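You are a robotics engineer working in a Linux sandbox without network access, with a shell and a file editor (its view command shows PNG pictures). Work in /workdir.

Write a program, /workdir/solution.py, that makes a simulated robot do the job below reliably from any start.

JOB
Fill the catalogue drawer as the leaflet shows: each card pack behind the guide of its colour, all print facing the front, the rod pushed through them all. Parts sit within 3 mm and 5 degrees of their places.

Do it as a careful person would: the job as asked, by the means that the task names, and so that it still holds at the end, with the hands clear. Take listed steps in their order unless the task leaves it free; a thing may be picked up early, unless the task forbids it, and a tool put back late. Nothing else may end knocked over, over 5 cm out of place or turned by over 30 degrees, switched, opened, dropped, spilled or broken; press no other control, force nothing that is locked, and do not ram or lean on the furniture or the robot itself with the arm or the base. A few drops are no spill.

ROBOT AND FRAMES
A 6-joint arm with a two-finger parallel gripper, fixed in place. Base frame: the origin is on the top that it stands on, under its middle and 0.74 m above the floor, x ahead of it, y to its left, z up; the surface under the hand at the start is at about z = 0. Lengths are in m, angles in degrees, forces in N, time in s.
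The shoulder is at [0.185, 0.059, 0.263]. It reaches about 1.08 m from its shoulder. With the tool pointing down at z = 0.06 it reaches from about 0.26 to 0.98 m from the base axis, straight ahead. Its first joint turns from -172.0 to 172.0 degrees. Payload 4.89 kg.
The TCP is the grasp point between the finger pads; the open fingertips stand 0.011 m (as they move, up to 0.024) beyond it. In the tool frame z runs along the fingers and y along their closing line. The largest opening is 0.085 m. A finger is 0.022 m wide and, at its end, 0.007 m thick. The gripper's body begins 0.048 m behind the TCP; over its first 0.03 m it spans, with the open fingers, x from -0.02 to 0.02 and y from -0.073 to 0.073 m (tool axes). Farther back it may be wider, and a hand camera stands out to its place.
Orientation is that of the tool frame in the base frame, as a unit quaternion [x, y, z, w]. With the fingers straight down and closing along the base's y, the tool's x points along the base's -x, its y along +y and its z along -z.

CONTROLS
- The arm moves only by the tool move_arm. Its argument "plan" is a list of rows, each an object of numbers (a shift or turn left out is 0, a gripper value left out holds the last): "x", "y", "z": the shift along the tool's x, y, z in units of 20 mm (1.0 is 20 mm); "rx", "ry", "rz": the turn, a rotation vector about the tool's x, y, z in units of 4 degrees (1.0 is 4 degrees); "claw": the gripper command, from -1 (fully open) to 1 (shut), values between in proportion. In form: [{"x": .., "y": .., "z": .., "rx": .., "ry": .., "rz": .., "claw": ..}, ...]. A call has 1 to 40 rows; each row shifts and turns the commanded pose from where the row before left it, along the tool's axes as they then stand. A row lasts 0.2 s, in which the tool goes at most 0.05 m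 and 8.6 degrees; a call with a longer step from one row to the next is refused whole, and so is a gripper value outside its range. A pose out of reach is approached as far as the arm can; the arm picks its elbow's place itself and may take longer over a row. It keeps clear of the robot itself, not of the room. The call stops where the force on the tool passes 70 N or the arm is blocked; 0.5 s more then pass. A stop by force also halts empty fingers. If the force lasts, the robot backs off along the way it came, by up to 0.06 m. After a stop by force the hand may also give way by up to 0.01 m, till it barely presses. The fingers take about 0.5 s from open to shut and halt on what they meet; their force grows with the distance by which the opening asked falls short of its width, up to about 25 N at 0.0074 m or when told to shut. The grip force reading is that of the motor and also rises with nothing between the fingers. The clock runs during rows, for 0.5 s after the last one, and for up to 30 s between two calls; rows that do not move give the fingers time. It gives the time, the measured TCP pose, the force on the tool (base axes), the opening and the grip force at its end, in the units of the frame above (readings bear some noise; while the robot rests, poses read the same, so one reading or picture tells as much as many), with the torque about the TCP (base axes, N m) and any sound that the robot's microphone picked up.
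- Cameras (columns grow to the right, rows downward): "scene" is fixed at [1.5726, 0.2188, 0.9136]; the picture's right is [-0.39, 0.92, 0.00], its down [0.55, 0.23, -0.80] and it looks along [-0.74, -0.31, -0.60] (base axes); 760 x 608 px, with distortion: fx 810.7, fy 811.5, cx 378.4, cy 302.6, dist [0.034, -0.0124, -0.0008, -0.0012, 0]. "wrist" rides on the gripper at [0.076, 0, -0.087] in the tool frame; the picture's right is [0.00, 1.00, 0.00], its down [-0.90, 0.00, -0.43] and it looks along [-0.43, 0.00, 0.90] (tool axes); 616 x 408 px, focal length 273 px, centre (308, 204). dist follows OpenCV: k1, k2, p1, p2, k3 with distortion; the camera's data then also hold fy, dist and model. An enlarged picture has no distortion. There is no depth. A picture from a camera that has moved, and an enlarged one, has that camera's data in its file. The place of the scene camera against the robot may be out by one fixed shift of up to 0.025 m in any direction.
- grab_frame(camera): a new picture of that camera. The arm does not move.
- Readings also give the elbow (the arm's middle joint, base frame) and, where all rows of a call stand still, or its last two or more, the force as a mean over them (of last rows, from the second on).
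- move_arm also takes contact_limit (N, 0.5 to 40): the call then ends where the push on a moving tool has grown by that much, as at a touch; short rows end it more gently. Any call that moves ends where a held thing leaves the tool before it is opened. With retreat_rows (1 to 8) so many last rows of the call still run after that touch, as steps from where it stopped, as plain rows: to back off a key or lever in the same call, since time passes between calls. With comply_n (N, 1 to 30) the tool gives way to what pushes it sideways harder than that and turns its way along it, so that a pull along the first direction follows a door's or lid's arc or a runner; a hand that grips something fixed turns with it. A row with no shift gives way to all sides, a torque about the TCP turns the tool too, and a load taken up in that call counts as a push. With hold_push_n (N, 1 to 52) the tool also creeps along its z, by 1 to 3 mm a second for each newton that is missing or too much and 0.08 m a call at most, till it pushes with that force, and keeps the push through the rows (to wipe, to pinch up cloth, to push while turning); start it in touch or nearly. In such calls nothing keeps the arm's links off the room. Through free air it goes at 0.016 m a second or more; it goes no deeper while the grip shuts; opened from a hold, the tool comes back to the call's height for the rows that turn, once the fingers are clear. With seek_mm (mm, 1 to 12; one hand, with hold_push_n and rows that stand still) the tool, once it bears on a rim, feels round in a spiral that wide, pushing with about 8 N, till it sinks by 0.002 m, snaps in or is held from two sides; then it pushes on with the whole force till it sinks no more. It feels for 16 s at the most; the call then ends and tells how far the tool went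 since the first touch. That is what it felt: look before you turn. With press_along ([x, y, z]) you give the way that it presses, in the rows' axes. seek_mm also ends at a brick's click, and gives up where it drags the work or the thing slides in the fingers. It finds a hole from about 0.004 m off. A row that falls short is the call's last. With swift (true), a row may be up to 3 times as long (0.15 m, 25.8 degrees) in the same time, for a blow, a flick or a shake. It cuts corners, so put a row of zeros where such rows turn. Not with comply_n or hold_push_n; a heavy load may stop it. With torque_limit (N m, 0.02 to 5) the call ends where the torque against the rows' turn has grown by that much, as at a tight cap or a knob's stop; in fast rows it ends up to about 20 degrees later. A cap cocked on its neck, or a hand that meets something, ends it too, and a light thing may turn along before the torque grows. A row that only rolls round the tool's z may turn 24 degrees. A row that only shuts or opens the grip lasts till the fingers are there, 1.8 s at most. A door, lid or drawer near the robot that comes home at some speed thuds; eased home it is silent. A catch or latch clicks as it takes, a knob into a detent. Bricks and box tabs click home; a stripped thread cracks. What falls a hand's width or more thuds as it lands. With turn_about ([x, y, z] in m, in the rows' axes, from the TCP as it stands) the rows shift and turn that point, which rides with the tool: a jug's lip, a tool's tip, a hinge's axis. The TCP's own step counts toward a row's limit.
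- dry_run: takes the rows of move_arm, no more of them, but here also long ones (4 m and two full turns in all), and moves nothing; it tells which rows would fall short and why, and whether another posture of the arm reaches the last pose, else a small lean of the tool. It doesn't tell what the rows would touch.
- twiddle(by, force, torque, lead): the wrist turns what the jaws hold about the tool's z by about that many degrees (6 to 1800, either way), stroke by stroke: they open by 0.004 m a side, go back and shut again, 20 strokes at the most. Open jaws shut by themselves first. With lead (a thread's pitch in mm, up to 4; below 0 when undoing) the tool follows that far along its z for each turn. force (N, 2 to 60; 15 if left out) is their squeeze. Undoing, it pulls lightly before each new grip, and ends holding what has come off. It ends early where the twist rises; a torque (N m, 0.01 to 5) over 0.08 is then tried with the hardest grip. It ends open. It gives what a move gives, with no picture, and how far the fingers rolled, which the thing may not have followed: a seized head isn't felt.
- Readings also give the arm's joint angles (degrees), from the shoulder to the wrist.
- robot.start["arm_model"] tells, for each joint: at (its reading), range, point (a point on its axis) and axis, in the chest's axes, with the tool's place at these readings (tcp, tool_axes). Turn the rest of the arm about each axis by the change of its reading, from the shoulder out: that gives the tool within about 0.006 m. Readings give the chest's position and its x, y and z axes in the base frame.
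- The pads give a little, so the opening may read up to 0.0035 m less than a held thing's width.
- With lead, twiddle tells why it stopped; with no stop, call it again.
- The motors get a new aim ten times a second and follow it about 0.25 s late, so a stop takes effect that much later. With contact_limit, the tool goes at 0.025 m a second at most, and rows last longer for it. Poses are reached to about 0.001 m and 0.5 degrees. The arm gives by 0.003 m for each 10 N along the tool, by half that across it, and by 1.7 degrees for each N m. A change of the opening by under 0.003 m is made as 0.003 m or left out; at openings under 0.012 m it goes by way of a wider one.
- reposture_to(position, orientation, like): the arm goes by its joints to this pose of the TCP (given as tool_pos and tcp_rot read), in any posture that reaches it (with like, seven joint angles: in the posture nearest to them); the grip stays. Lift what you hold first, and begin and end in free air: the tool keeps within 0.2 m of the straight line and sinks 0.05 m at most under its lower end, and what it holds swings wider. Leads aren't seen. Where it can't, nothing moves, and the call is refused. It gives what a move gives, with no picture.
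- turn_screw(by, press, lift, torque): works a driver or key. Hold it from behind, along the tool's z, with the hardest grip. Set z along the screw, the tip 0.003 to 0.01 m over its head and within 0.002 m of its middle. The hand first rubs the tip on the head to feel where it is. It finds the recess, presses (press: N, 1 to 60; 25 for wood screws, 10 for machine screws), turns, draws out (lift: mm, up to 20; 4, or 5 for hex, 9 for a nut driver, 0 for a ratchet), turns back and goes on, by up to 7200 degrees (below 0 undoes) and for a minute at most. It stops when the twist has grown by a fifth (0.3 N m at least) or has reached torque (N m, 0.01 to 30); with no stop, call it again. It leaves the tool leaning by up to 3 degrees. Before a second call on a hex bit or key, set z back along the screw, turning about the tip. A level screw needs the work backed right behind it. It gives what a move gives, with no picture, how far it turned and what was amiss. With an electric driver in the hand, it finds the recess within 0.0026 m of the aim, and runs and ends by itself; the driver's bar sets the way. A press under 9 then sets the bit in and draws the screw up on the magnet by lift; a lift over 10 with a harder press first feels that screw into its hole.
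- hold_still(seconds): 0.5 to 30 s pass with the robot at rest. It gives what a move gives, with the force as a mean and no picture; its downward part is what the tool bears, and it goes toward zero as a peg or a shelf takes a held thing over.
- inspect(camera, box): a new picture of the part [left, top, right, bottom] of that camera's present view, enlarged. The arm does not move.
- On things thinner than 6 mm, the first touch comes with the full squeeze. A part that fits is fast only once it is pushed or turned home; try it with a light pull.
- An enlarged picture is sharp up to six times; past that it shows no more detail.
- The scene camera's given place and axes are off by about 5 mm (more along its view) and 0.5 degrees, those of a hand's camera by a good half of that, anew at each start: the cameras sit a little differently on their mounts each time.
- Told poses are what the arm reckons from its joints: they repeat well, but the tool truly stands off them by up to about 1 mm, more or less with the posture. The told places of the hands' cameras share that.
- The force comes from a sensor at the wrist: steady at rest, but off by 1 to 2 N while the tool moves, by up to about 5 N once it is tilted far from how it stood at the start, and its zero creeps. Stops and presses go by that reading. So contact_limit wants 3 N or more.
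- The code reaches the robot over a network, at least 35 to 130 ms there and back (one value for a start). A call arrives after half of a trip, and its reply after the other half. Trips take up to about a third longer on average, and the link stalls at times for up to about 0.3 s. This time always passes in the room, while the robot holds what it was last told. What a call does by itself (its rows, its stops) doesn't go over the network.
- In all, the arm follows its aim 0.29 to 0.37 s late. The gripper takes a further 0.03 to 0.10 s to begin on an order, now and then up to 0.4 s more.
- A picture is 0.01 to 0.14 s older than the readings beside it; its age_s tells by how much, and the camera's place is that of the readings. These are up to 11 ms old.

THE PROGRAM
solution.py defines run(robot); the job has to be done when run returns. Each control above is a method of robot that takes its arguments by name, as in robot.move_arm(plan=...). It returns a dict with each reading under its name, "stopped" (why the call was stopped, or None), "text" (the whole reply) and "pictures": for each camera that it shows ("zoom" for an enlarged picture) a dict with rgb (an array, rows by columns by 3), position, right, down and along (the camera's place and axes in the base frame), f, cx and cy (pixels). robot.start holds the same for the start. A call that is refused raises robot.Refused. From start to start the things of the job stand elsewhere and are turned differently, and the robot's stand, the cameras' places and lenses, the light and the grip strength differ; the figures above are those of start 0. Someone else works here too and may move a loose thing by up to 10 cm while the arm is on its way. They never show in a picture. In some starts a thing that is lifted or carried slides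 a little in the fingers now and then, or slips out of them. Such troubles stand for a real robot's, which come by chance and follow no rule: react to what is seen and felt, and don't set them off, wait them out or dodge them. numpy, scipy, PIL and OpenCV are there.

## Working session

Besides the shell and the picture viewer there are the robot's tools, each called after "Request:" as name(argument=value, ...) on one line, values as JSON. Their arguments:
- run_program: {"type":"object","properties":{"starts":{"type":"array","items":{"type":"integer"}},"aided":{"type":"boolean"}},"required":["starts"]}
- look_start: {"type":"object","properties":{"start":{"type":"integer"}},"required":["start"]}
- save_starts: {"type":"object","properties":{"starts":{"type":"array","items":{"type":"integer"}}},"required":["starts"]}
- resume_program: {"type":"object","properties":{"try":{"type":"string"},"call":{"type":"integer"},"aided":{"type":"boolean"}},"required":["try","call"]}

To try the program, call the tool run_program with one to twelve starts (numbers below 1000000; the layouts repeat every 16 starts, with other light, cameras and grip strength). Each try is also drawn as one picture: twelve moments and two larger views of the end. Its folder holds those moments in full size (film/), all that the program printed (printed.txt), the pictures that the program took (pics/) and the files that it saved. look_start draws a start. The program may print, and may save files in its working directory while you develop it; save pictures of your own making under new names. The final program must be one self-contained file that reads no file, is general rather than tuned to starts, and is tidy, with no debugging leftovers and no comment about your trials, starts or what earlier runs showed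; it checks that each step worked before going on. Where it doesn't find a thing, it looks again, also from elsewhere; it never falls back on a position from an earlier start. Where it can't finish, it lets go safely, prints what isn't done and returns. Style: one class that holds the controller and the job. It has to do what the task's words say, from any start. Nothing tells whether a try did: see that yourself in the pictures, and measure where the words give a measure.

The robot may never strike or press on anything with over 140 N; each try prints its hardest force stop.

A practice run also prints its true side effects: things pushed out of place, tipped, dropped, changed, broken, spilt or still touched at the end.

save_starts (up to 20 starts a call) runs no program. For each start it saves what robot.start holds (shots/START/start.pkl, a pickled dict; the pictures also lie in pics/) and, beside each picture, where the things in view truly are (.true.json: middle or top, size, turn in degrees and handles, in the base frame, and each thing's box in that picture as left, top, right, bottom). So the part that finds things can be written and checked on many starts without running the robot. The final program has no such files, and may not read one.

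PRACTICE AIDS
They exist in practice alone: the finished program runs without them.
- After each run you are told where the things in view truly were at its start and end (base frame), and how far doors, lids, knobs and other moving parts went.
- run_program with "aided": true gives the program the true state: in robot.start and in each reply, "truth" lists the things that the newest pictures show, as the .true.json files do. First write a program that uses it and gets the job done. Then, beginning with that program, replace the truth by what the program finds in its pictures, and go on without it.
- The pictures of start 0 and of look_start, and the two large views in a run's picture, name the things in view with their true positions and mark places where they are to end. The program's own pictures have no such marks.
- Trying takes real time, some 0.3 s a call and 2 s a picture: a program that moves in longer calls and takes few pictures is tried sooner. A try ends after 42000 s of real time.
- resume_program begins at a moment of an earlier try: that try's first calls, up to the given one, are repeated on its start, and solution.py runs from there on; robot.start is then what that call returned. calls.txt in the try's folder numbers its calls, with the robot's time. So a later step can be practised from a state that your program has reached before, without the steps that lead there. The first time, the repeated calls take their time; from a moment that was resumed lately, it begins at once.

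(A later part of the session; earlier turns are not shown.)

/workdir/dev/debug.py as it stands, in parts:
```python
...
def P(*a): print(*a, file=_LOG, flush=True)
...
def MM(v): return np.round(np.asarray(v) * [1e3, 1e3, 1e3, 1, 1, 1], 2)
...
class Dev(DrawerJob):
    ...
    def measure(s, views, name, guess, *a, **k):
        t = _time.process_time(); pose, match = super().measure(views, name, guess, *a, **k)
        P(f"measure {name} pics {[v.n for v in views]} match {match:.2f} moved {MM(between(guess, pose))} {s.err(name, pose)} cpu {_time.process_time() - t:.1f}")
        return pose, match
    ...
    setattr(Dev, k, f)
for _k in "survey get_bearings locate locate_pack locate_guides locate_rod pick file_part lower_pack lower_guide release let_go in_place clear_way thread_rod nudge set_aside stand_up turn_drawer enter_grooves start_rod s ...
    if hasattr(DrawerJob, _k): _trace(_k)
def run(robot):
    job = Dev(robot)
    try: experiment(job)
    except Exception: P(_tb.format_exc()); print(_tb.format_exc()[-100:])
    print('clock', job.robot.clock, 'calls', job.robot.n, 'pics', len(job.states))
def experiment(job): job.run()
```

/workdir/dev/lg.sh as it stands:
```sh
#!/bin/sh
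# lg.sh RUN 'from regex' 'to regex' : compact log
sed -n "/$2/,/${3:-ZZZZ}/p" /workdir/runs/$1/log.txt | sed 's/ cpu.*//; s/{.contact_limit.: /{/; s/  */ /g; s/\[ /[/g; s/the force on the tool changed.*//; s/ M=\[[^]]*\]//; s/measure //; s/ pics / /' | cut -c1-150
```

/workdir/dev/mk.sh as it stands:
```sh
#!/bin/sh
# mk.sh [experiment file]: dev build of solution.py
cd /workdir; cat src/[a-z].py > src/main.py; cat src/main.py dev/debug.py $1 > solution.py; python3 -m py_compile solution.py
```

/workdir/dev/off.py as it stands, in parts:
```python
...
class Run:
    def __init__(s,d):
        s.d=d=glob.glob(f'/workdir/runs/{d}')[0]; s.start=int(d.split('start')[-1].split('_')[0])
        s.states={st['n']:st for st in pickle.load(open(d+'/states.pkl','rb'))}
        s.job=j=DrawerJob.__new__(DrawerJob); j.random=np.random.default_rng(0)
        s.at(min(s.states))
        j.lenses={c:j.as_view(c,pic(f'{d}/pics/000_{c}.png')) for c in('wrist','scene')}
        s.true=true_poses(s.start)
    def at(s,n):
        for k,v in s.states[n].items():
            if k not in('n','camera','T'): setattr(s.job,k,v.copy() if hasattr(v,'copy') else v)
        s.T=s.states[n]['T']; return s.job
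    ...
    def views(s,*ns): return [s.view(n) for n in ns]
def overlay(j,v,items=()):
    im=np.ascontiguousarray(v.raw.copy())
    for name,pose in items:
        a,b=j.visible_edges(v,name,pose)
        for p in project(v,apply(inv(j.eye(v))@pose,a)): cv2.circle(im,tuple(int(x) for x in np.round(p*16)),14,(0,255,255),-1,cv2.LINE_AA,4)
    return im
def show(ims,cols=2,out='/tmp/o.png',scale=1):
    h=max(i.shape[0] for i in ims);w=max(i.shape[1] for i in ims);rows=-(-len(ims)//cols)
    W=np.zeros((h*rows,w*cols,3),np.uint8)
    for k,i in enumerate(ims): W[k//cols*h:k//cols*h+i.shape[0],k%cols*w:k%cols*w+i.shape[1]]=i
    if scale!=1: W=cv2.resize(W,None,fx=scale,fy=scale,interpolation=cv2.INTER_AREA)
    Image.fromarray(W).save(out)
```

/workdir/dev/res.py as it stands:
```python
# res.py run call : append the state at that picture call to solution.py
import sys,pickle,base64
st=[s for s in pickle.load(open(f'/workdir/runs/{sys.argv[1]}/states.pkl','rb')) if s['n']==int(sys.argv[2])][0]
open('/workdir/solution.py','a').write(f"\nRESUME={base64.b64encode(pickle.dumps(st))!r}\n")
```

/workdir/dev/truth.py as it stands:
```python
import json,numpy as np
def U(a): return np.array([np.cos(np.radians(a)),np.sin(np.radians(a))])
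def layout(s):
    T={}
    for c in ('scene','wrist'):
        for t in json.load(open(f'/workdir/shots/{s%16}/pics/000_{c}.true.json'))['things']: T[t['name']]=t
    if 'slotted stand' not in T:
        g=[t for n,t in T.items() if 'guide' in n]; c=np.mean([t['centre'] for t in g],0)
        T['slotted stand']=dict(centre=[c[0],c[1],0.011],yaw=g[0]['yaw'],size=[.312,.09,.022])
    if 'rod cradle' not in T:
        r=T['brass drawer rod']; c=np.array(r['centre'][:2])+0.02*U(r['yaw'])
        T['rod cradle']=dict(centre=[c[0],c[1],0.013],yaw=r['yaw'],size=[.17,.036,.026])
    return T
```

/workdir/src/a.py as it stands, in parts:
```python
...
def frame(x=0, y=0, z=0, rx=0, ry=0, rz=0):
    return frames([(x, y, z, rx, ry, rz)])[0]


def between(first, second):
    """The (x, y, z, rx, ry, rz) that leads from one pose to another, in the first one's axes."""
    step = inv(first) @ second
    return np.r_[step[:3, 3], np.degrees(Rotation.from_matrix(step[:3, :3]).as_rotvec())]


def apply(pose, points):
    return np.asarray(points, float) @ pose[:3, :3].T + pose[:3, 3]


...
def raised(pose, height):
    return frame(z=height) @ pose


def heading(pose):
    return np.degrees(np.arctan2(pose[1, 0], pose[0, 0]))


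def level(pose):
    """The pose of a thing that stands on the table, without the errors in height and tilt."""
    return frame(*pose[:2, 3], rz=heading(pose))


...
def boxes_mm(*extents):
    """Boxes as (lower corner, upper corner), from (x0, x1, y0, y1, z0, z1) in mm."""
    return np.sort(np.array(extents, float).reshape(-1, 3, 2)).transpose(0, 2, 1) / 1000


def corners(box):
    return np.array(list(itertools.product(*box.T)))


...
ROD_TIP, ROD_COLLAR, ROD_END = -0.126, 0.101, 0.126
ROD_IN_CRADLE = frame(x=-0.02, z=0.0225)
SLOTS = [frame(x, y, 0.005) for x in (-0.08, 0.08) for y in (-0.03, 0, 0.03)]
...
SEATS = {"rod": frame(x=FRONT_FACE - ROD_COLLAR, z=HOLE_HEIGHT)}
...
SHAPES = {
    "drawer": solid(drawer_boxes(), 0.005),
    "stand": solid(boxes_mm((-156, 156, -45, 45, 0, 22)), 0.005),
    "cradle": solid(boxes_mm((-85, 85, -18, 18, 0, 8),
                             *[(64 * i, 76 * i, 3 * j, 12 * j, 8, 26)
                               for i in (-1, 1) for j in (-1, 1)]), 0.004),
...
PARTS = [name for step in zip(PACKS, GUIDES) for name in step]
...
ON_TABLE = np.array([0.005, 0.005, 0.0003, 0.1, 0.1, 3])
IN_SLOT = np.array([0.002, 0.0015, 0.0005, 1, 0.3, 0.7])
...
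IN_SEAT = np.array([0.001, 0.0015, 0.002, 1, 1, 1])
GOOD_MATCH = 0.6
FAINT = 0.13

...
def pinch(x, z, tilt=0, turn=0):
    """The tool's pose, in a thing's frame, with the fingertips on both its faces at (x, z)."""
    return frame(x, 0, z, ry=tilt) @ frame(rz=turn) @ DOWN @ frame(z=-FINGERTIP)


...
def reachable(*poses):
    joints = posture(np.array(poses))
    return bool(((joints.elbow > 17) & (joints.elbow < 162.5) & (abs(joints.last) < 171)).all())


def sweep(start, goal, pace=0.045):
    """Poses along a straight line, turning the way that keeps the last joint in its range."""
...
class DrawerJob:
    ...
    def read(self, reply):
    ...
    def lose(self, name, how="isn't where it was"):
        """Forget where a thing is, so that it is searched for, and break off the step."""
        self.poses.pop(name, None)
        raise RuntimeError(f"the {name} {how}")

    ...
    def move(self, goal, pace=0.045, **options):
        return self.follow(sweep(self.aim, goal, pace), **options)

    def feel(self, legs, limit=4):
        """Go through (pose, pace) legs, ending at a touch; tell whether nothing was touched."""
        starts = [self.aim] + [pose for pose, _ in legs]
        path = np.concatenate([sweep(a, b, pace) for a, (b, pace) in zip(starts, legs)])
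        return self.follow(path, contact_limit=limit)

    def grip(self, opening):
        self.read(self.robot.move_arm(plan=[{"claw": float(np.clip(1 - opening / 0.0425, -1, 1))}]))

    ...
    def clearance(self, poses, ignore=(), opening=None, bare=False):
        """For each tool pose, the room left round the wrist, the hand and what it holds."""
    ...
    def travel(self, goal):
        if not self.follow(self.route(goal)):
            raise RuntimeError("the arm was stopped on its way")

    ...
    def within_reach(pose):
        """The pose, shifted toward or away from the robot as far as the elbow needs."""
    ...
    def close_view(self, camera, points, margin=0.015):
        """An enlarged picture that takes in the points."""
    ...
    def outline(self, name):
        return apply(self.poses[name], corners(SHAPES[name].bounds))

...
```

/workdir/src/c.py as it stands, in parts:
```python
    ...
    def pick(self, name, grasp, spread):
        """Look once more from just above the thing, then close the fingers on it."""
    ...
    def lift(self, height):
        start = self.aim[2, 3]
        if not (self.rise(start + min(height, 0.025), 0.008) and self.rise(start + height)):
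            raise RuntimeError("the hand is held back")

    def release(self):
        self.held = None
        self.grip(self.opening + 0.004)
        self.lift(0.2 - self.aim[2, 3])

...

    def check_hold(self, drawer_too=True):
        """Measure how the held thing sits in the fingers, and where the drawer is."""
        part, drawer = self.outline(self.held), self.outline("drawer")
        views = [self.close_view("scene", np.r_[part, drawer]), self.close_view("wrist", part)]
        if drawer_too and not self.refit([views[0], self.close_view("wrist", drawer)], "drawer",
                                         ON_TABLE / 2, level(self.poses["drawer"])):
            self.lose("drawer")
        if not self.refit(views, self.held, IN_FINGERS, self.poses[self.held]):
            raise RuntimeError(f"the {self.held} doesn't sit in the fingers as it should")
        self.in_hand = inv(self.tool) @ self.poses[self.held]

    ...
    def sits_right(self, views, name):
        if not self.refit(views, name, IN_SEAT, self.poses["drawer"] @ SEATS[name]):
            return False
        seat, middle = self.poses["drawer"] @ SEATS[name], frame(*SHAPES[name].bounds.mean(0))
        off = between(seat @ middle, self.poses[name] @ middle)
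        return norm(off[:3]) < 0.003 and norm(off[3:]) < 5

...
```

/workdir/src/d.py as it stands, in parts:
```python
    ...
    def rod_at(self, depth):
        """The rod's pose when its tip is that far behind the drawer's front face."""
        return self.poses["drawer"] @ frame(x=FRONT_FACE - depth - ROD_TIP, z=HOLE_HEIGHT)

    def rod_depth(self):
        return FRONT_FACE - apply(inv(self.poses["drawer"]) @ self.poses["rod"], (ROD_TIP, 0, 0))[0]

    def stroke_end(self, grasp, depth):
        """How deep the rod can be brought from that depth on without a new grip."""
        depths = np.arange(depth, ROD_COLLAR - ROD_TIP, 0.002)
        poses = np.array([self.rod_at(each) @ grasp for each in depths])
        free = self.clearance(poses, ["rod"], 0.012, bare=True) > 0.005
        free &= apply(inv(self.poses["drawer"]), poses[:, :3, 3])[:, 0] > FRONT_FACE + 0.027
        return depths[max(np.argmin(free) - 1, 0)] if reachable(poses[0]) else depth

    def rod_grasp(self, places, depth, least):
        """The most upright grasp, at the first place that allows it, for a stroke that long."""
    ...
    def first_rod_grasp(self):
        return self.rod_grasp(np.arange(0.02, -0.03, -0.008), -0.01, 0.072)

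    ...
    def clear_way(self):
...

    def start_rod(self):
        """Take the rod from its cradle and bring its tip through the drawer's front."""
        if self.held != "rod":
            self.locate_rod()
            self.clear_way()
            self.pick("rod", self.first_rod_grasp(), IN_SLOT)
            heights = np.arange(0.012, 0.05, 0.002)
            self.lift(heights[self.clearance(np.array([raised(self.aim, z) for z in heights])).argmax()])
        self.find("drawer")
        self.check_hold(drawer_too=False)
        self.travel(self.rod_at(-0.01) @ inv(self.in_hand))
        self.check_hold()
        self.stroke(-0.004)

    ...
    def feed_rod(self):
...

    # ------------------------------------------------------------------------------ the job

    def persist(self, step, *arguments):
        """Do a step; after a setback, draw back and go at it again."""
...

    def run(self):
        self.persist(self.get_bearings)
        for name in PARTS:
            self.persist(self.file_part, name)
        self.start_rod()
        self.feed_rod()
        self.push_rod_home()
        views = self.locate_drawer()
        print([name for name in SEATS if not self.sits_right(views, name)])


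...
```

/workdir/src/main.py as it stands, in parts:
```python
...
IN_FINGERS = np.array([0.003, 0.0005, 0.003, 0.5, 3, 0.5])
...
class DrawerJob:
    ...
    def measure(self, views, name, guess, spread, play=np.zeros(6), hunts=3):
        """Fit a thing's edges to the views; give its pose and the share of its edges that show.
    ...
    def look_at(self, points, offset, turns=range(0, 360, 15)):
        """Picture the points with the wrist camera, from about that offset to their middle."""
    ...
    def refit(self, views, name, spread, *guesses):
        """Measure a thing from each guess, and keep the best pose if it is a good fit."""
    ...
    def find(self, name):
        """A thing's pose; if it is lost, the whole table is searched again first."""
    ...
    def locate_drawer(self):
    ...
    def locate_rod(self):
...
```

```bash
cd /workdir && dev/lg.sh 018_start25 'SITS' | grep -v "^<" | head -120
```

```text
SITS green guide True [-0.11 0.29 0.31 -0.21 -0.17 -0.12]
> start_rod [] (after call 2)
> locate_rod [] (after call 2)
 #3 t=599 move 6 p=[317.5 -167.5 149. ] w=6.0 F=[0.4, 1.3, -0.9] 
 #5 t=604 move 20 p=[307.3 -120.7 149.5] w=6.0 F=[0.7, 0.5, -0.9] 
cradle [4, 6] match 0.39 moved [-0.12 0.11 0.07 0.01 0. -0.41] ERR [-6.1 0.3 0.1] yaw 1.8 tilt 0
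cradle [4, 6] match 0.84 moved [-5.57 1.24 -0.14 -0.02 0.01 -2.01] ERR [-0.5 0.5 -0.1] yaw 0.2 tilt 0
rod [4, 6] match 0.80 moved [0.3 0.6 -0.08 0. 0.06 -0.07] ERR [-0.1 0.1 0.4] yaw 0.1 tilt 15
rod [4, 6] match 0.81 moved [0.19 0.7 0.11 -0. 0.1 -0.09] ERR [0. 0. 0.6] yaw 0.1 tilt 15
rod [4, 6] match 0.34 moved [-0. -0.56 0.03 -0. -0.08 -0.33] ERR [-38.9 -8.2 0.5] yaw 179.9 tilt 15
> clear_way [] (after call 6)
> locate_drawer [] (after call 6)
 #7 t=607 move 8 p=[490.4 -337.9 216.8] w=6.0 F=[-0.4, 1.4, -1.5] 
 #9 t=613 move 24 p=[527.8 -413.6 216.7] w=6.0 F=[0.0, 1.5, -0.5] 
drawer [8, 10] match 0.92 moved [0.23 0.15 0.46 -0.05 0.06 0.01] ERR [0.5 0.4 0.5] yaw 0.2 tilt 0
drawer [8, 10] match 0.92 moved [0.28 0.2 0.4 -0.05 0.06 -0.01] ERR [0.5 0.3 0.4] yaw 0.2 tilt 0
> turn_drawer [-14] (after call 10)
 #11 t=614 move 1 p=[527.8 -413.5 216.8] w=0.0 F=[0.1, 1.3, -0.5] 
 #12 t=620 move 23 p=[419.5 -487.2 143.6] w=0.0 F=[0.5, 0.9, -0.5] 
 #13 t=623 move 8 {4} p=[419.4 -487. 94.2] w=0.0 F=[-0.2, 1.7, -0.3] 
 #14 t=627 move 15 {25} p=[395.2 -446.6 96.1] w=0.0 F=[1.9, -7.2, 1.4] 
 #15 t=628 move 2 p=[394.4 -450.5 94.5] w=0.0 F=[0.2, 1.2, -0.5] 
 #16 t=630 move 5 p=[394.3 -450.4 119. ] w=0.0 F=[-0.4, 1.2, -1.4] 
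 #17 t=631 move 5 p=[394.3 -450.5 183.6] w=0.0 F=[-0.4, 1.2, -1.1] 
> locate_drawer [] (after call 17)
 #18 t=637 move 23 p=[518.2 -406.5 216.3] w=0.0 F=[-0.8, 1.3, -0.9] 
 #20 t=642 move 18 p=[556.9 -315.6 216. ] w=0.0 F=[-0.2, 0.8, -0.7] 
drawer [19, 21] match 0.25 moved [-0.46 0.16 0.11 0.02 -0.02 -0.26] ERR [7.6 -6.6 0.1] yaw -5.1 tilt 0
drawer [19, 21] match 0.86 moved [7.1 -5.76 0.25 -0.02 0.15 4.98] ERR [0.4 -0. 0.3] yaw 0.2 tilt 0
> turn_drawer [-4] (after call 21)
 #22 t=643 move 1 p=[556.9 -315.7 216. ] w=0.0 F=[0.1, 0.8, -1.0] 
 #23 t=645 move 6 p=[395.7 -454. 142.9] w=0.0 F=[0.2, 1.9, -0.3] 
 #24 t=648 move 8 {4} p=[395.8 -454.3 93.6] w=0.0 F=[-0.2, 1.7, -0.7] 
 #25 t=650 move 7 {25} p=[390.7 -438.7 95. ] w=0.0 F=[1.6, -6.7, 0.8] 
 #26 t=651 move 2 p=[389.6 -443.2 92.8] w=0.0 F=[0.5, 1.9, -0.8] 
 #27 t=653 move 5 p=[389.7 -443.2 118.1] w=0.0 F=[-0.1, 1.4, -1.0] 
 #28 t=655 move 5 p=[389.6 -442.9 183.1] w=0.0 F=[0.4, 0.9, -1.2] 
> locate_drawer [] (after call 28)
 #29 t=660 move 23 p=[514.3 -396.4 216.1] w=0.0 F=[-0.4, 1.1, -1.1] 
 #31 t=666 move 22 p=[509.3 -315.8 216. ] w=0.0 F=[-0.1, 1.1, -0.9] 
drawer [30, 32] match 0.34 moved [0.01 0.13 0.3 0.01 -0.03 0.45] ERR [1.6 -0.7 0.3] yaw -1.4 tilt 0
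drawer [30, 32] match 0.89 moved [1.35 -0.56 0.36 0.03 0.08 2.07] ERR [0.3 0.1 0.4] yaw 0.2 tilt 0
> pick ['rod'] (after call 32)
 #33 t=667 move 1 p=[509.3 -315.8 216. ] w=14.8 F=[-0.1, 1.1, -0.9] 
 #34 t=670 move 11 p=[298.9 -150.4 79.4] w=14.8 F=[0.0, 1.2, -0.1] 
rod [35] match 0.72 moved [-1.19 0.05 -0.26 -0. 0.12 0.03] ERR [1.1 0.3 0.2] yaw 0.1 tilt 15
rod [35] match 0.72 moved [-1.92 -0.04 -0.29 -0. 0.12 -0.09] ERR [1.7 0.6 0.1] yaw 0.0 tilt 15
rod [35] match 0.77 moved [-1.52 -0.04 -0.78 0. 0.12 -0.13] ERR [1.4 0.5 -0.4] yaw -0.0 tilt 15
 #36 t=674 move 9 {4} p=[300.5 -149.3 38.4] w=14.8 F=[0.4, 1.8, 0.1] 
 #37 t=675 move 1 p=[300.5 -149.1 38.5] w=4.4 F=[0.3, 1.3, -0.1] 
 #38 t=676 move 5 p=[300.5 -149.3 63.3] w=4.4 F=[-0.3, 1.2, -1.6] 
 #39 t=678 move 3 p=[300.6 -149.6 86. ] w=4.4 F=[0.2, 1.3, -2.1] 
rod [40, 41] match 0.90 moved [3.4 0.04 -3.44 -0. 1.35 -0.08] ERR [-2. -0.2 -5.1] yaw -0.1 tilt 15
rod [40, 41] match 0.90 moved [3.31 0.03 -4.01 -0. 1.9 -0.1 ] ERR [-1.9 -0.2 -5.7] yaw -0.2 tilt 15
HOLD rod tool in part [-16.09 -0.02 -21.63 -0. -1.35 -0.08] vs seat [176.33 -202.03 45.86 -0.09 1.61 13.62]
 #42 t=682 move 10 p=[234.1 -345.6 39.2] w=4.4 F=[0.3, 1.8, -1.2] 
drawer [43, 45] match 0.87 moved [0.35 -0.05 0.01 0. -0.02 0.02] ERR [-0. 0.2 0. ] yaw 0.3 tilt 0
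drawer [43, 45] match 0.87 moved [0.35 -0.06 0.01 0. -0.02 0.01] ERR [-0. 0.2 0. ] yaw 0.3 tilt 0
rod [43, 44] match 0.71 moved [-0. 0.04 0.52 -0. -1.26 0.3 ] ERR [-1.8 -0.2 -4.9] yaw 0.5 tilt 15
rod [43, 44] match 0.90 moved [0. 0.24 5.77 0. -1.82 0.28] ERR [-1.8 -0.4 0.3] yaw 0.5 tilt 15
HOLD rod tool in part [-16.59 -0.34 -15.34 0. 0.47 0.2 ] vs seat [236.71 0.05 4.24 0.14 -1.82 0.23]
> stroke [-0.004] (after call 45)
 #46 t=691 move 40 {8} p=[347.2 -349.9 33.9] w=4.4 F=[-0.1, 1.9, -0.9] 
 #47 t=693 move 4 {8} p=[355.8 -349.9 34.3] w=4.4 F=[-0.7, 1.6, -1.6] 
 feel True vs seat [114.47 0.67 -0.13 -0.12 -0.11 -0.11]
> release [] (after call 47)
 #48 t=694 move 1 p=[355.8 -349.9 34.3] w=8.0 F=[-0.9, 1.5, -0.7] 
 #49 t=696 move 5 p=[355.8 -349.7 59. ] w=8.0 F=[0.0, 1.6, -1.1] 
 #50 t=699 move 9 p=[355.8 -349.6 199.9] w=8.0 F=[-0.9, 1.0, -1.7] 
> feed_rod [] (after call 50)
 #51 t=702 move 9 p=[333.1 -319.3 152.3] w=8.0 F=[0.5, 2.3, -0.6] 
 #53 t=706 move 17 p=[326.5 -382.1 152.4] w=8.0 F=[-0.1, 2.3, -0.8] 
drawer [52, 54] match 0.89 moved [-0.15 -0.13 0.12 -0.01 0.01 0.02] ERR [0.1 0.3 0.1] yaw 0.3 tilt 0
drawer [52, 54] match 0.88 moved [-0.18 -0.17 0.09 -0.01 -0. 0.03] ERR [0.2 0.3 0.1] yaw 0.3 tilt 0
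rod [52, 54] match 0.56 moved [0.39 0.27 0.58 -0. 0.9 0.06] ERR [-2.1 -0. 2.5] yaw 0.2 tilt 15
rod [52, 54] match 0.77 moved [-1.53 -0.13 -2.59 -0. 0.88 -0.45] ERR [-0.1 0.3 -0.7] yaw -0.3 tilt 15
> pick ['rod'] (after call 54)
 #55 t=707 move 1 p=[326.5 -382. 152.5] w=14.8 F=[-0.2, 2.2, -0.8] 
 #56 t=710 move 9 p=[287.3 -347.6 73.1] w=14.8 F=[0.6, 1.3, -0.5] 
rod [57] match 0.69 moved [-0.1 -0.32 -0.48 -0. 0.19 0.23] ERR [-0. 0.7 -1.1] yaw -0.1 tilt 15
rod [57] match 0.73 moved [-0.15 -0.41 -0.67 0. 0.28 0.3 ] ERR [0. 0.7 -1.3] yaw -0.0 tilt 15
rod [57] match 0.75 moved [-0.16 -0.48 -1.33 0. 0.45 0.37] ERR [0.1 0.8 -2. ] yaw 0.1 tilt 15
 #58 t=713 move 9 {4} p=[287.4 -347.5 31. ] w=14.8 F=[0.1, 1.8, -0.5] 
 #59 t=714 move 1 p=[287.4 -347.6 31.1] w=4.4 F=[-0.3, 1.1, -0.1] 
> stroke [np.float64(0.11406675160115269)] (after call 59)
 #60 t=719 move 27 {8} p=[337.2 -349. 35.9] w=4.4 F=[2.8, 2.4, -7.0] stopped in row 21: 
 feel False vs seat [63.79 -0.36 -1.01 -0.22 -0.01 0.24]
! stroke: RuntimeError('the rod met something')
! feed_rod: RuntimeError('the rod met something')
Traceback (most recent call last):
 File "solution.py", line 1234, in run
 try: experiment(job)
 ~~~~~~~~~~^^^^^
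 File "solution.py", line 1241, in experiment
 job.start_rod(); job.feed_rod(); job.push_rod_home()
 ~~~~~~~~~~~~^^
 File "solution.py", line 1225, in f
 try: r = getattr(DrawerJob, k)(s, *a, **kw)
 ~~~~~~~~~~~~~~~~~~~~~^^^^^^^^^^^^^
 File "solution.py", line 1100, in feed_rod
 self.stroke(self.rod_depth())
 ~~~~~~~~~~~^^^^^^^^^^^^^^^^^^
 File "solution.py", line 1225, in f
 try: r = getattr(DrawerJob, k)(s, *a, **kw)
 ~~~~~~~~~~~~~~~~~~~~~^^^^^^^^^^^^^
 File "solution.py", line 1088, in stroke
 raise RuntimeError("the rod met something")
RuntimeError: the rod met something
```

```bash
cd /workdir && cat > /tmp/t5.py <<'E'
import sys,time; sys.path.insert(0,'/workdir/dev')
from off import *
r=Run('018_start25'); ims=[]
for n in (40,43):
    j=r.at(n); vs=r.views(n,n+1)
    p,m=j.measure(vs,'rod',j.poses['rod'],IN_FINGERS); print(m)
    ims+=[cv2.resize(overlay(j,v,[('rod',p)]),(616,493) if v.camera=='scene' else (744,493)) for v in vs]
show(ims,2)
E
sed -i "s|j.lenses={c:j.as_view(c,pic(f'{d}/pics/000_{c}.png')) for c in('wrist','scene')}|j.lenses={c:j.as_view(c,pic(sorted(glob.glob(f'{d}/pics/*_{c}.png'))[0])) for c in('wrist','scene')}|" dev/off.py; python3 /tmp/t5.py
```

```text
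0.9114494391600144
0.851801863453018
```

View /tmp/o.png

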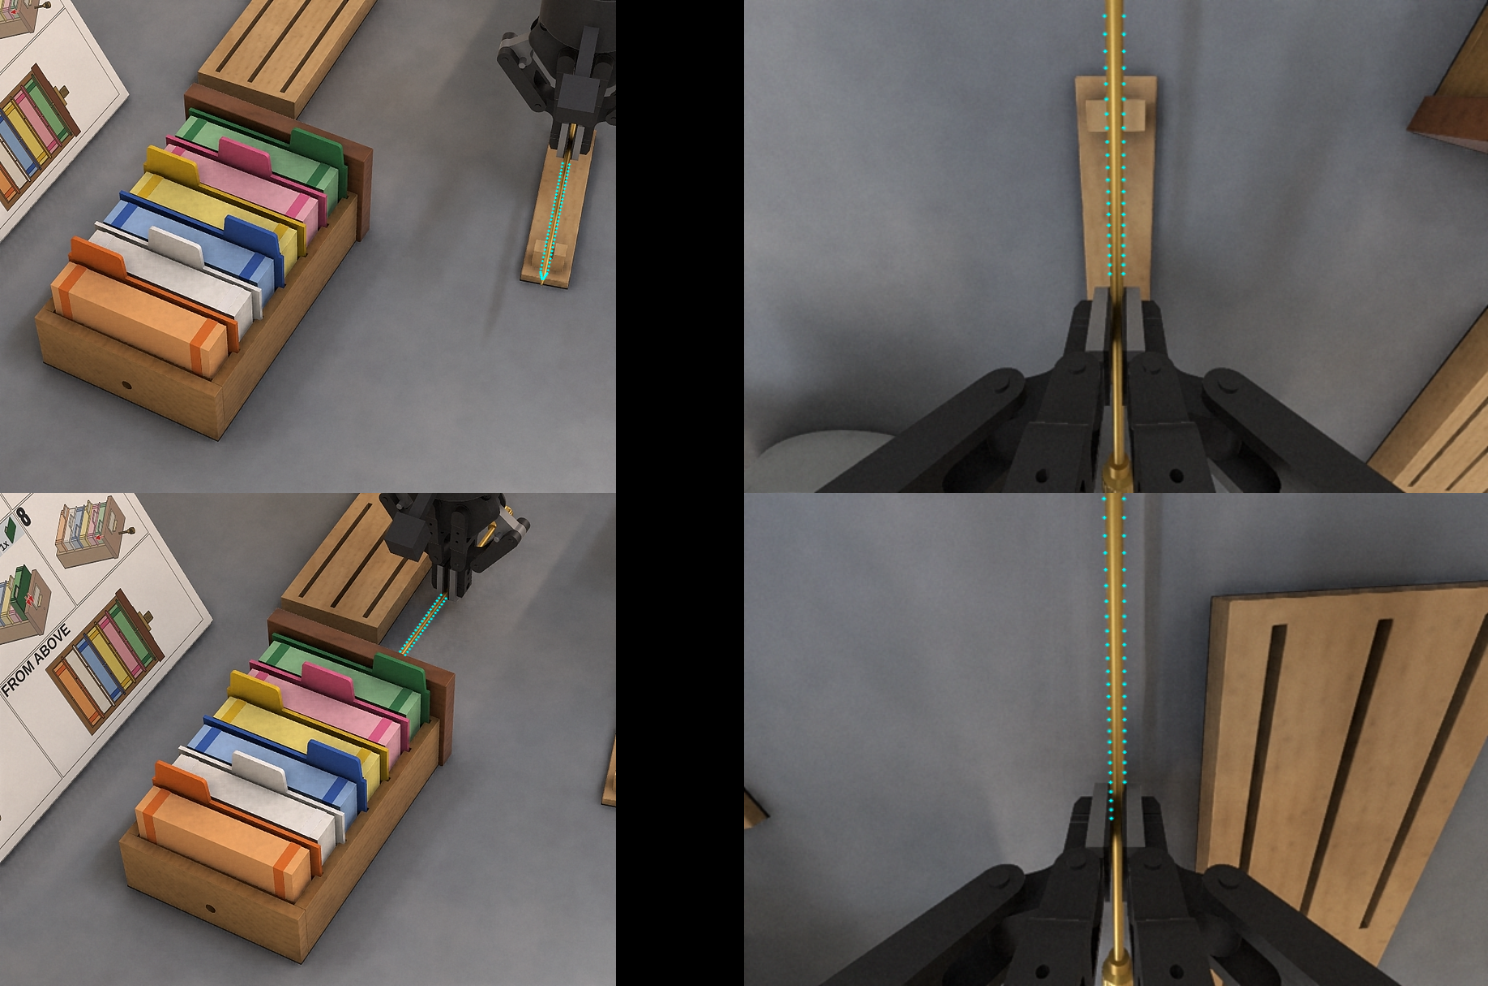

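```bash
cd /workdir && python3 - <<'E'
d=open('src/d.py').read()
i=d.index("    def start_rod("); k=d.index("    # ------------------------------------------------------------------------------ the job")
d=d[:i]+'''    def take_rod(self):
        self.locate_rod()
        self.clear_way()
        self.pick("rod", self.first_rod_grasp(), IN_SLOT)
        heights = np.arange(0.012, 0.05, 0.002)
        self.lift(heights[self.clearance(np.array([raised(self.aim, z) for z in heights])).argmax()])

    def show_rod(self):
        """Hold the rod over the drawer, across the scene camera's view, and measure it there."""
        place = self.find("drawer")[:2, 3]
        across = heading(self.lenses["scene"].told)
        options = [frame(*place, 0.14, rz=across + turn) @ inv(self.in_hand) for turn in (0, 180)]
        self.travel(min(options, key=lambda pose: (not reachable(pose), len(sweep(self.aim, pose)))))
        self.check_hold()

    def start_rod(self):
        """Bring the rod's tip through the drawer's front, and on as far as one grip allows."""
        if self.held != "rod":
            self.take_rod()
        self.show_rod()
        grasp = inv(self.in_hand)
        self.travel(self.rod_at(-0.01) @ grasp)
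        self.check_drawer([self.close_view("scene", self.outline("drawer"))])
        for y, z in 0.002 * np.array([(0, 0), (0, 1), (0, -1), (1, 0), (-1, 0)]):
            before, inside = (self.rod_at(depth) @ frame(0, y, z) @ grasp for depth in (-0.005, 0.012))
            if self.feel([(before, 0.003), (inside, 0.0015)], 6):
                return self.stroke()
            self.move(before, 0.005)
        raise RuntimeError("the rod misses its hole")

    def stroke(self):
        grasp, depth = inv(self.in_hand), self.rod_depth()
        end = self.stroke_end(grasp, depth)
        self.feel([(self.rod_at(depth) @ grasp, 0.003), (self.rod_at(end) @ grasp, 0.003)], 8)
        if self.rod_depth() < 0.06:
            self.move(self.aim @ self.in_hand @ frame(x=self.rod_depth() + 0.015) @ grasp, 0.005)
            raise RuntimeError("the rod met something")
        self.release()

    def knob_touch(self):
        """How shut fingers can push the knob all the way home; None if they have no room yet."""
        depths = np.linspace(self.rod_depth() - 0.008, ROD_COLLAR - ROD_TIP, 8)
        for tilt, turn in itertools.product((0, -10, -20), (180, 0)):
            touch = pinch(ROD_END + 0.011 - 0.0003 * tilt, -0.008, tilt, turn)
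            poses = np.array([self.rod_at(depth) @ touch for depth in depths])
            if reachable(*poses) and self.clearance(poses, ["rod"], 0).min() > 0.004:
                return touch
        return None

    def push_rod_home(self):
        while (touch := self.knob_touch()) is None:
            depth = self.rod_depth()
            self.poses["rod"] = self.rod_at(depth)
            self.pick("rod", self.rod_grasp(np.arange(0.086, -0.03, -0.008), depth, 0.02), IN_HOLE)
            self.stroke()
        ready = self.rod_at(self.rod_depth() - 0.008) @ touch
        self.grip(0)
        self.travel(self.within_reach(raised(ready, 0.03)))
        self.feel([(ready, 0.008)])
        self.feel([(self.rod_at(0.22) @ touch, 0.004), (self.rod_at(0.232) @ touch, 0.001)], 10)
        self.poses["rod"] = self.tool @ inv(touch)
        self.move(self.rod_at(self.rod_depth() - 0.008) @ touch)
        self.lift(0.15)

'''+d[k:]
d=d.replace("        self.feed_rod()\n","")
open('src/d.py','w').write(d)
c=open('src/c.py').read()
c=c.replace('''        if drawer_too and not self.refit([views[0], self.close_view("wrist", drawer)], "drawer",
                                         ON_TABLE / 2, level(self.poses["drawer"])):
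            self.lose("drawer")
''','''        if drawer_too:
            self.check_drawer([views[0], self.close_view("wrist", drawer)])
''')
c=c.replace('''    def check_hold(''','''    def check_drawer(self, views):
        if not self.refit(views, "drawer", ON_TABLE / 2, level(self.poses["drawer"])):
            self.lose("drawer")

    def check_hold(''')
open('src/c.py','w').write(c)
a=open('src/a.py').read()
a=a.replace("GOOD_MATCH = 0.6\n","IN_HOLE = np.array([0.002, 0.0005, 0.0001, 0, 0.05, 0.3])\nGOOD_MATCH = 0.6\n")
open('src/a.py','w').write(a)
E
cat > dev/x6.py <<'E'
def experiment(job):
    job.clear_way=lambda:0; job.locate_rod=lambda:0
    job.check_drawer([job.close_view(c,job.outline('drawer')) for c in ('wrist','scene')])
    job.start_rod(); job.push_rod_home()
    views=job.locate_drawer()
    print([name for name in SEATS if not job.sits_right(views, name)])
E
dev/mk.sh dev/x6.py; python3 dev/res.py 018_start25 32; head -3 runs/018_start25/calls.txt; tail -3 runs/018_start25/calls.txt; grep -n inspect runs/018_start25/calls.txt | tail -12 | cut -c1-80
```

```text
1 1.2 s move_arm
2 2.1 s move_arm
3 5.3 s move_arm
455 713.1 s move_arm
456 714.3 s move_arm
457 719.2 s move_arm
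418:418 641.6 s inspect
427:427 660.3 s inspect
429:429 665.8 s inspect
432:432 670.6 s inspect
437:437 678.0 s inspect
438:438 678.2 s inspect
440:440 681.8 s inspect
441:441 682.0 s inspect
442:442 682.1 s inspect
449:449 701.6 s inspect
451:451 706.0 s inspect
454:454 710.1 s inspect
```

Request:
resume_program(try="018_start25", call=429, aided=true)

```text
start 25: the program ran to its end; ended at 733 s after 33 calls; force stops 0; side effects: none; picture: runs/019_start25/film.png
truly, at the start (base frame, m): catalogue drawer middle [0.504, -0.377, 0.044], turned -171.0 degrees; green card pack middle [0.721, -0.361, 0.038], turned 172.0 degrees; green guide board middle [0.071, -0.43, 0.053], turned -179.0 degrees; pink card pack middle [0.795, -0.24, 0.038], turned 80.0 degrees; pink guide board middle [0.23, -0.397, 0.053], turned -179.0 degrees; yellow card pack middle [0.736, -0.444, 0.038], turned -176.0 degrees; yellow guide board middle [0.232, -0.457, 0.053], turned -179.0 degrees; blue card pack middle [0.886, -0.491, 0.038], turned -145.0 degrees; blue guide board middle [0.071, -0.4, 0.053], turned -179.0 degrees; white card pack middle [0.656, -0.156, 0.038], turned 66.0 degrees; white guide board middle [0.072, -0.46, 0.053], turned -179.0 degrees; orange card pack middle [0.902, -0.301, 0.038], turned -175.0 degrees; orange guide board middle [0.231, -0.427, 0.053], turned -179.0 degrees; brass drawer rod middle [0.318, -0.146, 0.022], turned -168.0 degrees; rod cradle middle [0.299, -0.15, 0.013], turned -168.0 degrees
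truly, at the end (base frame, m): catalogue drawer middle [0.496, -0.354, 0.044], turned 178.0 degrees; green card pack middle [0.424, -0.353, 0.044], turned -91.0 degrees; green guide board middle [0.407, -0.352, 0.054], turned -92.0 degrees; pink card pack middle [0.458, -0.353, 0.044], turned -91.0 degrees; pink guide board middle [0.44, -0.353, 0.054], turned -92.0 degrees; yellow card pack middle [0.492, -0.354, 0.044], turned -92.0 degrees; yellow guide board middle [0.473, -0.354, 0.054], turned -92.0 degrees; blue card pack middle [0.523, -0.356, 0.044], turned -91.0 degrees; blue guide board middle [0.507, -0.355, 0.054], turned -92.0 degrees; white card pack middle [0.556, -0.356, 0.044], turned -92.0 degrees; white guide board middle [0.54, -0.355, 0.054], turned -92.0 degrees; orange card pack middle [0.59, -0.357, 0.044], turned -91.0 degrees; orange guide board middle [0.573, -0.356, 0.054], turned -92.0 degrees; rod cradle middle [0.299, -0.15, 0.013], turned -168.0 degrees; leaflet middle [0.55, -0.618, 0.133], turned 179.0 degrees; slotted stand middle [0.151, -0.428, 0.011], turned -179.0 degrees
['rod', 'green guide']
clock 732.6 calls 31 pics 9
```

```bash
cd /workdir && dev/lg.sh 019_start25 'pick' | grep -v "^<" | grep -vE "^\w+ (pack|guide) \[" | head -90
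```

```text
> pick ['rod'] (after call 2)
 #3 t=668 move 1 p=[509.2 -315.9 215.7] w=14.8 F=[-0.1, 1.1, -1.0] 
 #4 t=671 move 11 p=[298.6 -149.8 78.9] w=14.8 F=[0.3, 0.9, -0.9] 
rod [5] match 0.72 moved [-1.15 -0.08 -0.15 0. 0.1 0.29] ERR [1. 0.4 0.3] yaw 0.4 tilt 15
rod [5] match 0.72 moved [-1.54 -0.06 -0.2 0. 0.13 0.27] ERR [1.4 0.5 0.2] yaw 0.4 tilt 15
rod [5] match 0.74 moved [-1.2 -0.08 -0.47 -0. 0.28 0.27] ERR [1. 0.4 -0. ] yaw 0.4 tilt 15
 #6 t=674 move 9 {4} p=[299.9 -149.4 39.3] w=14.8 F=[0.0, 1.8, -0.2] 
 #7 t=675 move 1 p=[299.8 -149.2 39.3] w=4.4 F=[-0.1, 1.6, 1.1] 
 #8 t=677 move 5 p=[299.9 -149.9 63.8] w=4.4 F=[0.0, 1.3, -1.5] 
 #9 t=678 move 3 p=[299.8 -149.5 86.9] w=4.4 F=[0.7, 1.6, -1.8] 
 #10 t=683 move 17 p=[504.9 -372.2 156.7] w=4.4 F=[0.0, 2.1, -0.9] 
drawer [11, 13] match 0.89 moved [-0.08 -0.2 0.02 -0. 0.01 -0.04] ERR [0. 0.2 0. ] yaw 0.2 tilt 0
drawer [11, 13] match 0.89 moved [-0.07 -0.22 0.02 -0. 0.01 -0.05] ERR [0. 0.3 0. ] yaw 0.2 tilt 0
rod [11, 12] match 0.85 moved [0.15 0.47 1.45 0. -0.36 0.01] ERR [-0.5 0.8 0.3] yaw 0.4 tilt 15
rod [11, 12] match 0.90 moved [0.61 0.57 1.72 -0. -0.5 0.02] ERR [-0.2 0.4 0.6] yaw 0.4 tilt 15
HOLD rod tool in part [-19.53 -0.58 -15.91 -0. 0.5 0.02] vs seat [-10. 0.81 121.57 0.65 -0.32 118.21]
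 #14 t=689 move 19 p=[231.1 -345.1 34.6] w=4.4 F=[-0.5, 1.5, -1.1] 
drawer [15] match 0.89 moved [0.14 0.05 0. 0. -0.02 0.02] ERR [-0.1 0.2 0. ] yaw 0.2 tilt 0
drawer [15] match 0.89 moved [0.14 0.05 0. 0. -0.02 0.02] ERR [-0.1 0.2 0. ] yaw 0.2 tilt 0
 #16 t=693 move 15 {6} p=[252.1 -345.9 35.1] w=4.4 F=[-0.6, 1.1, -0.9] 
 feel True vs seat [215.27 0.28 0.05 0.33 -0.13 0.07]
> stroke [] (after call 16)
 #17 t=701 move 37 {8} p=[356.7 -349.1 35.7] w=4.4 F=[-0.5, 1.2, -2.5] 
 feel True vs seat [110.62 0.25 0.69 0.33 -0.13 0.07]
> release [] (after call 17)
 #18 t=703 move 1 p=[356.7 -349.1 35.6] w=8.0 F=[-0.2, 1.1, -0.7] 
 #19 t=705 move 5 p=[356.7 -349.2 60.5] w=8.0 F=[0.1, 1.3, -1.0] 
 #20 t=707 move 8 p=[357.4 -349.1 200.7] w=8.0 F=[0.6, 1.8, -0.9] 
> push_rod_home [] (after call 20)
 #21 t=708 move 1 p=[357.4 -349.1 200.6] w=0.0 F=[0.6, 2.1, -0.8] 
 #22 t=710 move 6 p=[232.6 -345.4 65.5] w=0.0 F=[0.2, 1.8, -0.6] 
 #23 t=712 move 5 {4} p=[232.6 -345.8 36. ] w=0.0 F=[-0.2, 1.4, 0.0] 
 #24 t=721 move 40 {10} p=[348.5 -349.4 35.3] w=0.0 F=[-2.6, 1.2, -0.3] stopped in row 38: 
 #25 t=722 move 2 p=[340.8 -349.1 35.2] w=0.0 F=[0.5, 1.9, -0.7] 
 #26 t=724 move 5 p=[340.7 -349.1 60. ] w=0.0 F=[0.1, 1.8, -0.9] 
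 #27 t=726 move 8 p=[341. -348.9 185.4] w=0.0 F=[0.0, 1.5, -1.4] 
> locate_drawer [] (after call 27)
 #28 t=728 move 7 p=[441.7 -415.7 217.9] w=0.0 F=[-0.8, 1.4, -0.9] 
 #30 t=733 move 17 p=[482.8 -312.1 218. ] w=0.0 F=[-0.1, 1.1, -0.4] 
drawer [29, 31] match 0.87 moved [-0.21 -0. 0.36 0. 0.01 -0.02] ERR [0.1 0.2 0.4] yaw 0.2 tilt 0
drawer [29, 31] match 0.81 moved [-0.47 0. 0.72 -0. 0.1 -0.03] ERR [0.3 0.2 0.7] yaw 0.2 tilt 0
rod [29, 31] match 0.33 moved [-0. 0.08 -0.48 0. -0.04 -0.01] ERR [0.9 -0.6 1.9] yaw 0.2 tilt 15
rod [29, 31] match 0.34 moved [-0.17 -0.11 -0.69 0. -0.05 0.01] ERR [1.1 -0.4 1.7] yaw 0.2 tilt 15
rod [29, 31] match 0.51 moved [-0.07 2.83 5.29 0. 0.4 -0.38] ERR [0.9 -3.3 7.7] yaw -0.2 tilt 15
SITS rod False [1.56 0.28 -0.39 -0.11 -0.24 -0.05]
SITS orange pack True [0.09 1.01 -0.05 0.74 0.12 0.66]
SITS white pack True [-0.38 0.88 -0.11 1.65 0.17 0.29]
SITS blue pack True [0.58 0.05 -0.21 0.17 0.09 0.41]
SITS yellow pack True [-0.49 1.37 0.05 -0.94 -0.02 0.36]
SITS pink pack True [-0.03 -0.55 -0.27 -1.49 0.22 0.3 ]
SITS green pack True [1.12 -1.21 0.37 -1.41 -0.17 0.64]
SITS orange guide True [-0.15 0.62 0.6 0.98 -0.5 0.15]
SITS white guide True [-0.13 0.79 0.95 0.56 -0.35 0. ]
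SITS blue guide True [-1.27 0.31 1.6 -0.45 -1.29 0.22]
SITS yellow guide True [0.17 -0.35 -0.04 0.71 -0.14 0.31]
SITS pink guide True [0.45 -0.47 0.85 -0.45 0.32 0.22]
SITS green guide False [-0.06 1.2 4.08 -0.29 -0.37 0.08]
```

```bash
cd /workdir && cat > /tmp/t5.py <<'E'
import sys,time; sys.path.insert(0,'/workdir/dev')
from off import *
r=Run('019_start25'); j=r.at(31); vs=r.views(29,31); print(r.T['rod'],r.T['drawer'])
j.check_drawer(vs)
show([v.raw for v in vs]+[overlay(j,v,[('rod',j.poses['drawer']@SEATS['rod']),('green guide',j.poses['green guide']),('white pack',j.poses['white pack'])]) for v in vs],2)
E
python3 /tmp/t5.py
```

```text
{'name': 'brass drawer rod', 'centre': [0.486, -0.353, 0.017], 'size': [0.252, 0.016, 0.016], 'yaw': 178.0, 'tilt': 15, 'foot_top_z': [0.008, 0.027]} {'name': 'catalogue drawer', 'centre': [0.496, -0.354, 0.044], 'size': [0.236, 0.154, 0.088], 'yaw': 178.0, 'tilt': 0, 'foot_top_z': [0.0, 0.088]}
```

View /tmp/o.png

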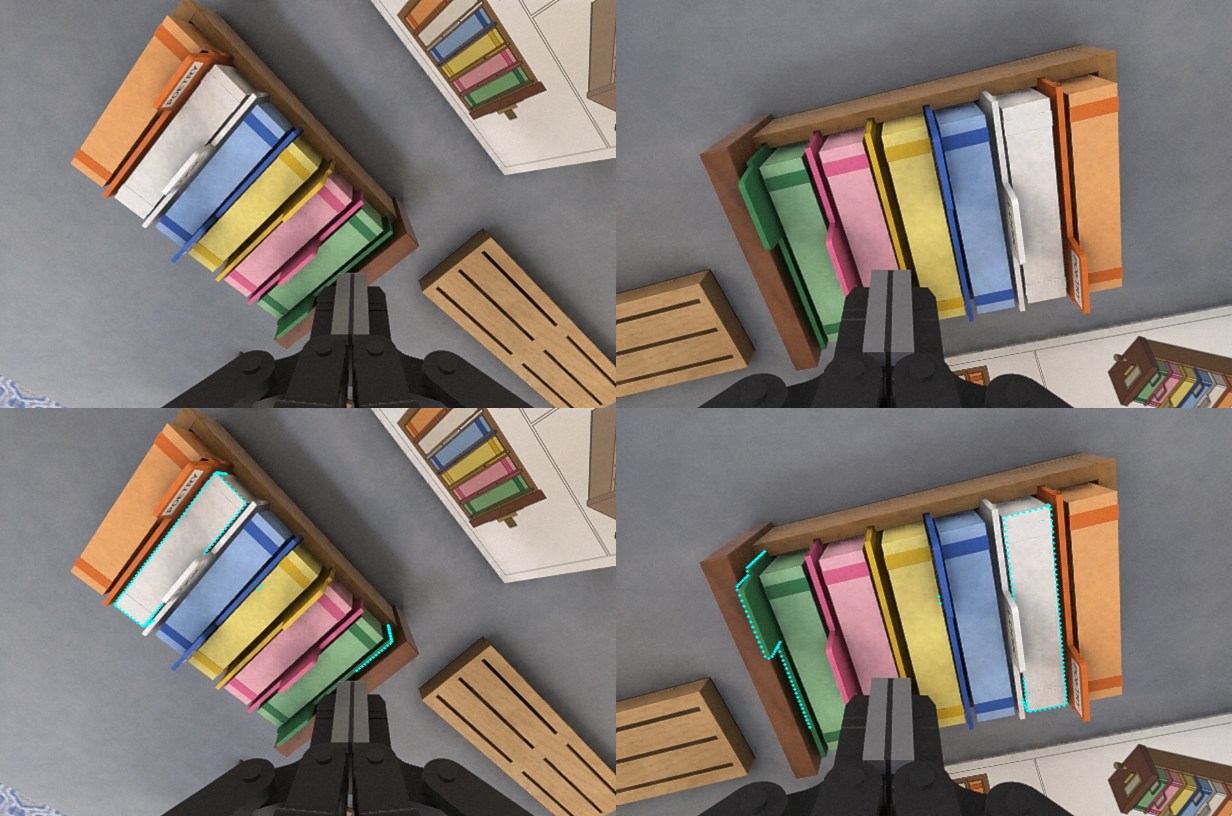

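```bash
cd /workdir && ls runs/019_start25/film; python3 -c "
from PIL import Image
im=Image.open('runs/019_start25/film.png'); print(im.size); w,h=im.size; im.crop((0,int(h*0.52),w,h)).save('/tmp/o.png')"
```

```text
00_596s.png
01_596s.png
02_628s.png
03_628s.png
04_666s.png
05_666s.png
06_666s.png
07_666s.png
08_701s.png
09_701s.png
10_733s.png
11_733s.png
(1280, 1000)
```

View /tmp/o.png

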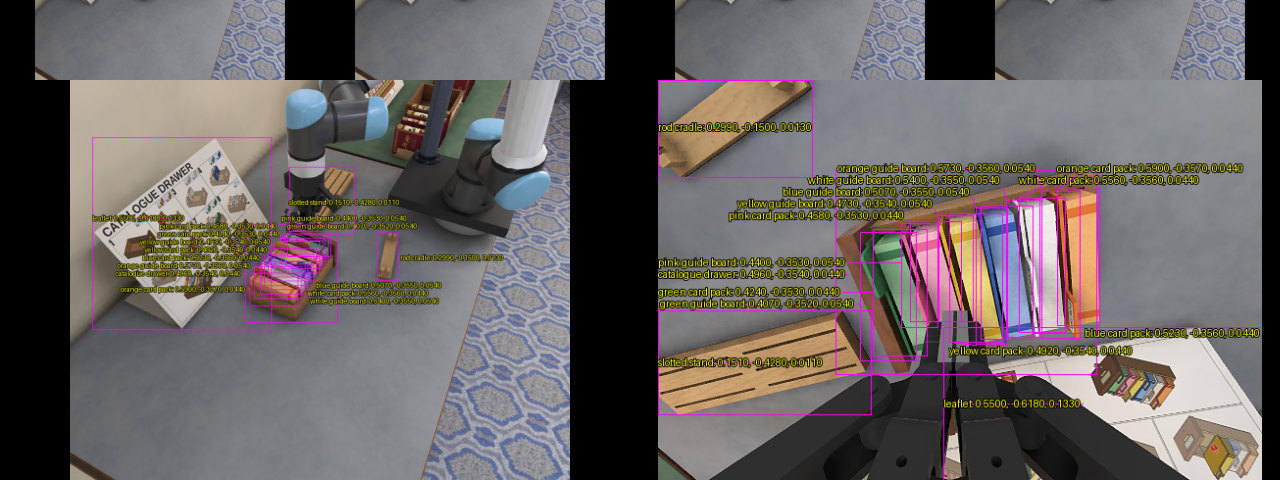

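```bash
cd /workdir && python3 - <<'E'
d=open('src/d.py').read()
i=d.index("        self.feel([(self.rod_at(0.22) @ touch"); k=d.index("    # ------------------------------------------------------------------------------ the job")
d=d[:i]+'''        missed = self.feel([(self.rod_at(ROD_HOME - 0.007) @ touch, 0.004),
                            (self.rod_at(ROD_HOME + 0.006) @ touch, 0.001)], 10)
        self.poses["rod"] = self.tool @ inv(touch)
        self.move(self.rod_at(self.rod_depth() - 0.008) @ touch)
        self.lift(0.15)
        self.check_drawer([self.close_view("scene", self.outline("drawer"))])
        if missed:
            self.lose("rod")
        if self.rod_depth() < ROD_HOME - 0.0025:
            raise RuntimeError("the rod doesn't go all the way in")

'''+d[k:]
d=d.replace("ROD_COLLAR - ROD_TIP","ROD_HOME")
i=d.index("    def run(self):"); k=d.index("def run(robot)")
d=d[:i]+'''    def check_all(self):
        views = self.locate_drawer() + [self.close_view("scene", self.outline("drawer"))]
        drawer = self.poses["drawer"]
        knob = apply(drawer, corners(boxes_mm((105, 150, -30, 30, 0, 40))[0]))
        front = [self.look_at(knob, 0.07 * drawer[:3, 0] + [0, 0, 0.23])]
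        self.seated = [name for name in SEATS if self.sits_right(views + front, name)]

    def run(self):
        try:
            self.persist(self.get_bearings)
            for name in PARTS:
                self.persist(self.file_part, name)
            self.persist(self.start_rod)
            self.persist(self.push_rod_home)
            self.persist(self.check_all)
        except (RuntimeError, self.robot.Refused) as trouble:
            print(f"Stopping: {trouble}.")
        missing = [name for name in (*PARTS, "rod") if name not in self.seated]
        print(f"Not in place: {', '.join(missing)}." if missing else "The drawer is filled.")


'''+d[k:]
open('src/d.py','w').write(d)
a=open('src/a.py').read()
a=a.replace("ROD_IN_CRADLE =","ROD_HOME = ROD_COLLAR - ROD_TIP\nROD_IN_CRADLE =")
open('src/a.py','w').write(a)
g=open('dev/debug.py').read()
g=g.replace("""    print('clock', job.robot.clock, 'calls', job.robot.n, 'pics', len(job.states))
""","""    T = job.robot.T
    if 'drawer' in T:
        D = frame(*T['drawer']['centre'][:2], rz=T['drawer']['yaw']); offs = {}
        if 'drawer' in job.poses and abs(between(D, job.poses['drawer'])[5]) < 1: D = frame(*D[:2, 3], rz=heading(job.poses['drawer']))
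        for n in SEATS:
            if n in T: offs[n] = MM(between(D @ SEATS[n] @ frame(*SHAPES[n].bounds.mean(0) * [0, 0, 1]), frame(*T[n]['centre'], rz=T[n]['yaw'])))[[0, 1, 2, 5]]
        for n in offs: P('TRUE', n, offs[n])
        w = max(offs, key=lambda n: norm(offs[n][:3])); P('WORST', w, offs[w], 'yaw', max(abs(o[3]) for o in offs.values()))
""")
g=g.replace("start_rod stroke feed_rod","start_rod take_rod show_rod check_all stroke")
g=g.replace("""P(f"measure {name} pics""","""P(f"measure{'0' if k.get('hunts') == 0 else ''} {name} pics""")
open('dev/debug.py','w').write(g)
E
sed -i "s|sed 's/ cpu.\*//;|grep -v '^measure0' \| sed 's/ cpu.*//;|" dev/lg.sh; cat dev/lg.sh; dev/mk.sh; df -h /workdir | tail -1; du -sh runs/014_start25
```

```text
#!/bin/sh
# lg.sh RUN 'from regex' 'to regex' : compact log
sed -n "/$2/,/${3:-ZZZZ}/p" /workdir/runs/$1/log.txt | grep -v '^measure0' | sed 's/ cpu.*//; s/{.contact_limit.: /{/; s/  */ /g; s/\[ /[/g; s/the force on the tool changed.*//; s/ M=\[[^]]*\]//; s/measure //; s/ pics / /' | cut -c1-150
/dev/vda        252G  1.8G   80G   3% /
86M	runs/014_start25
```

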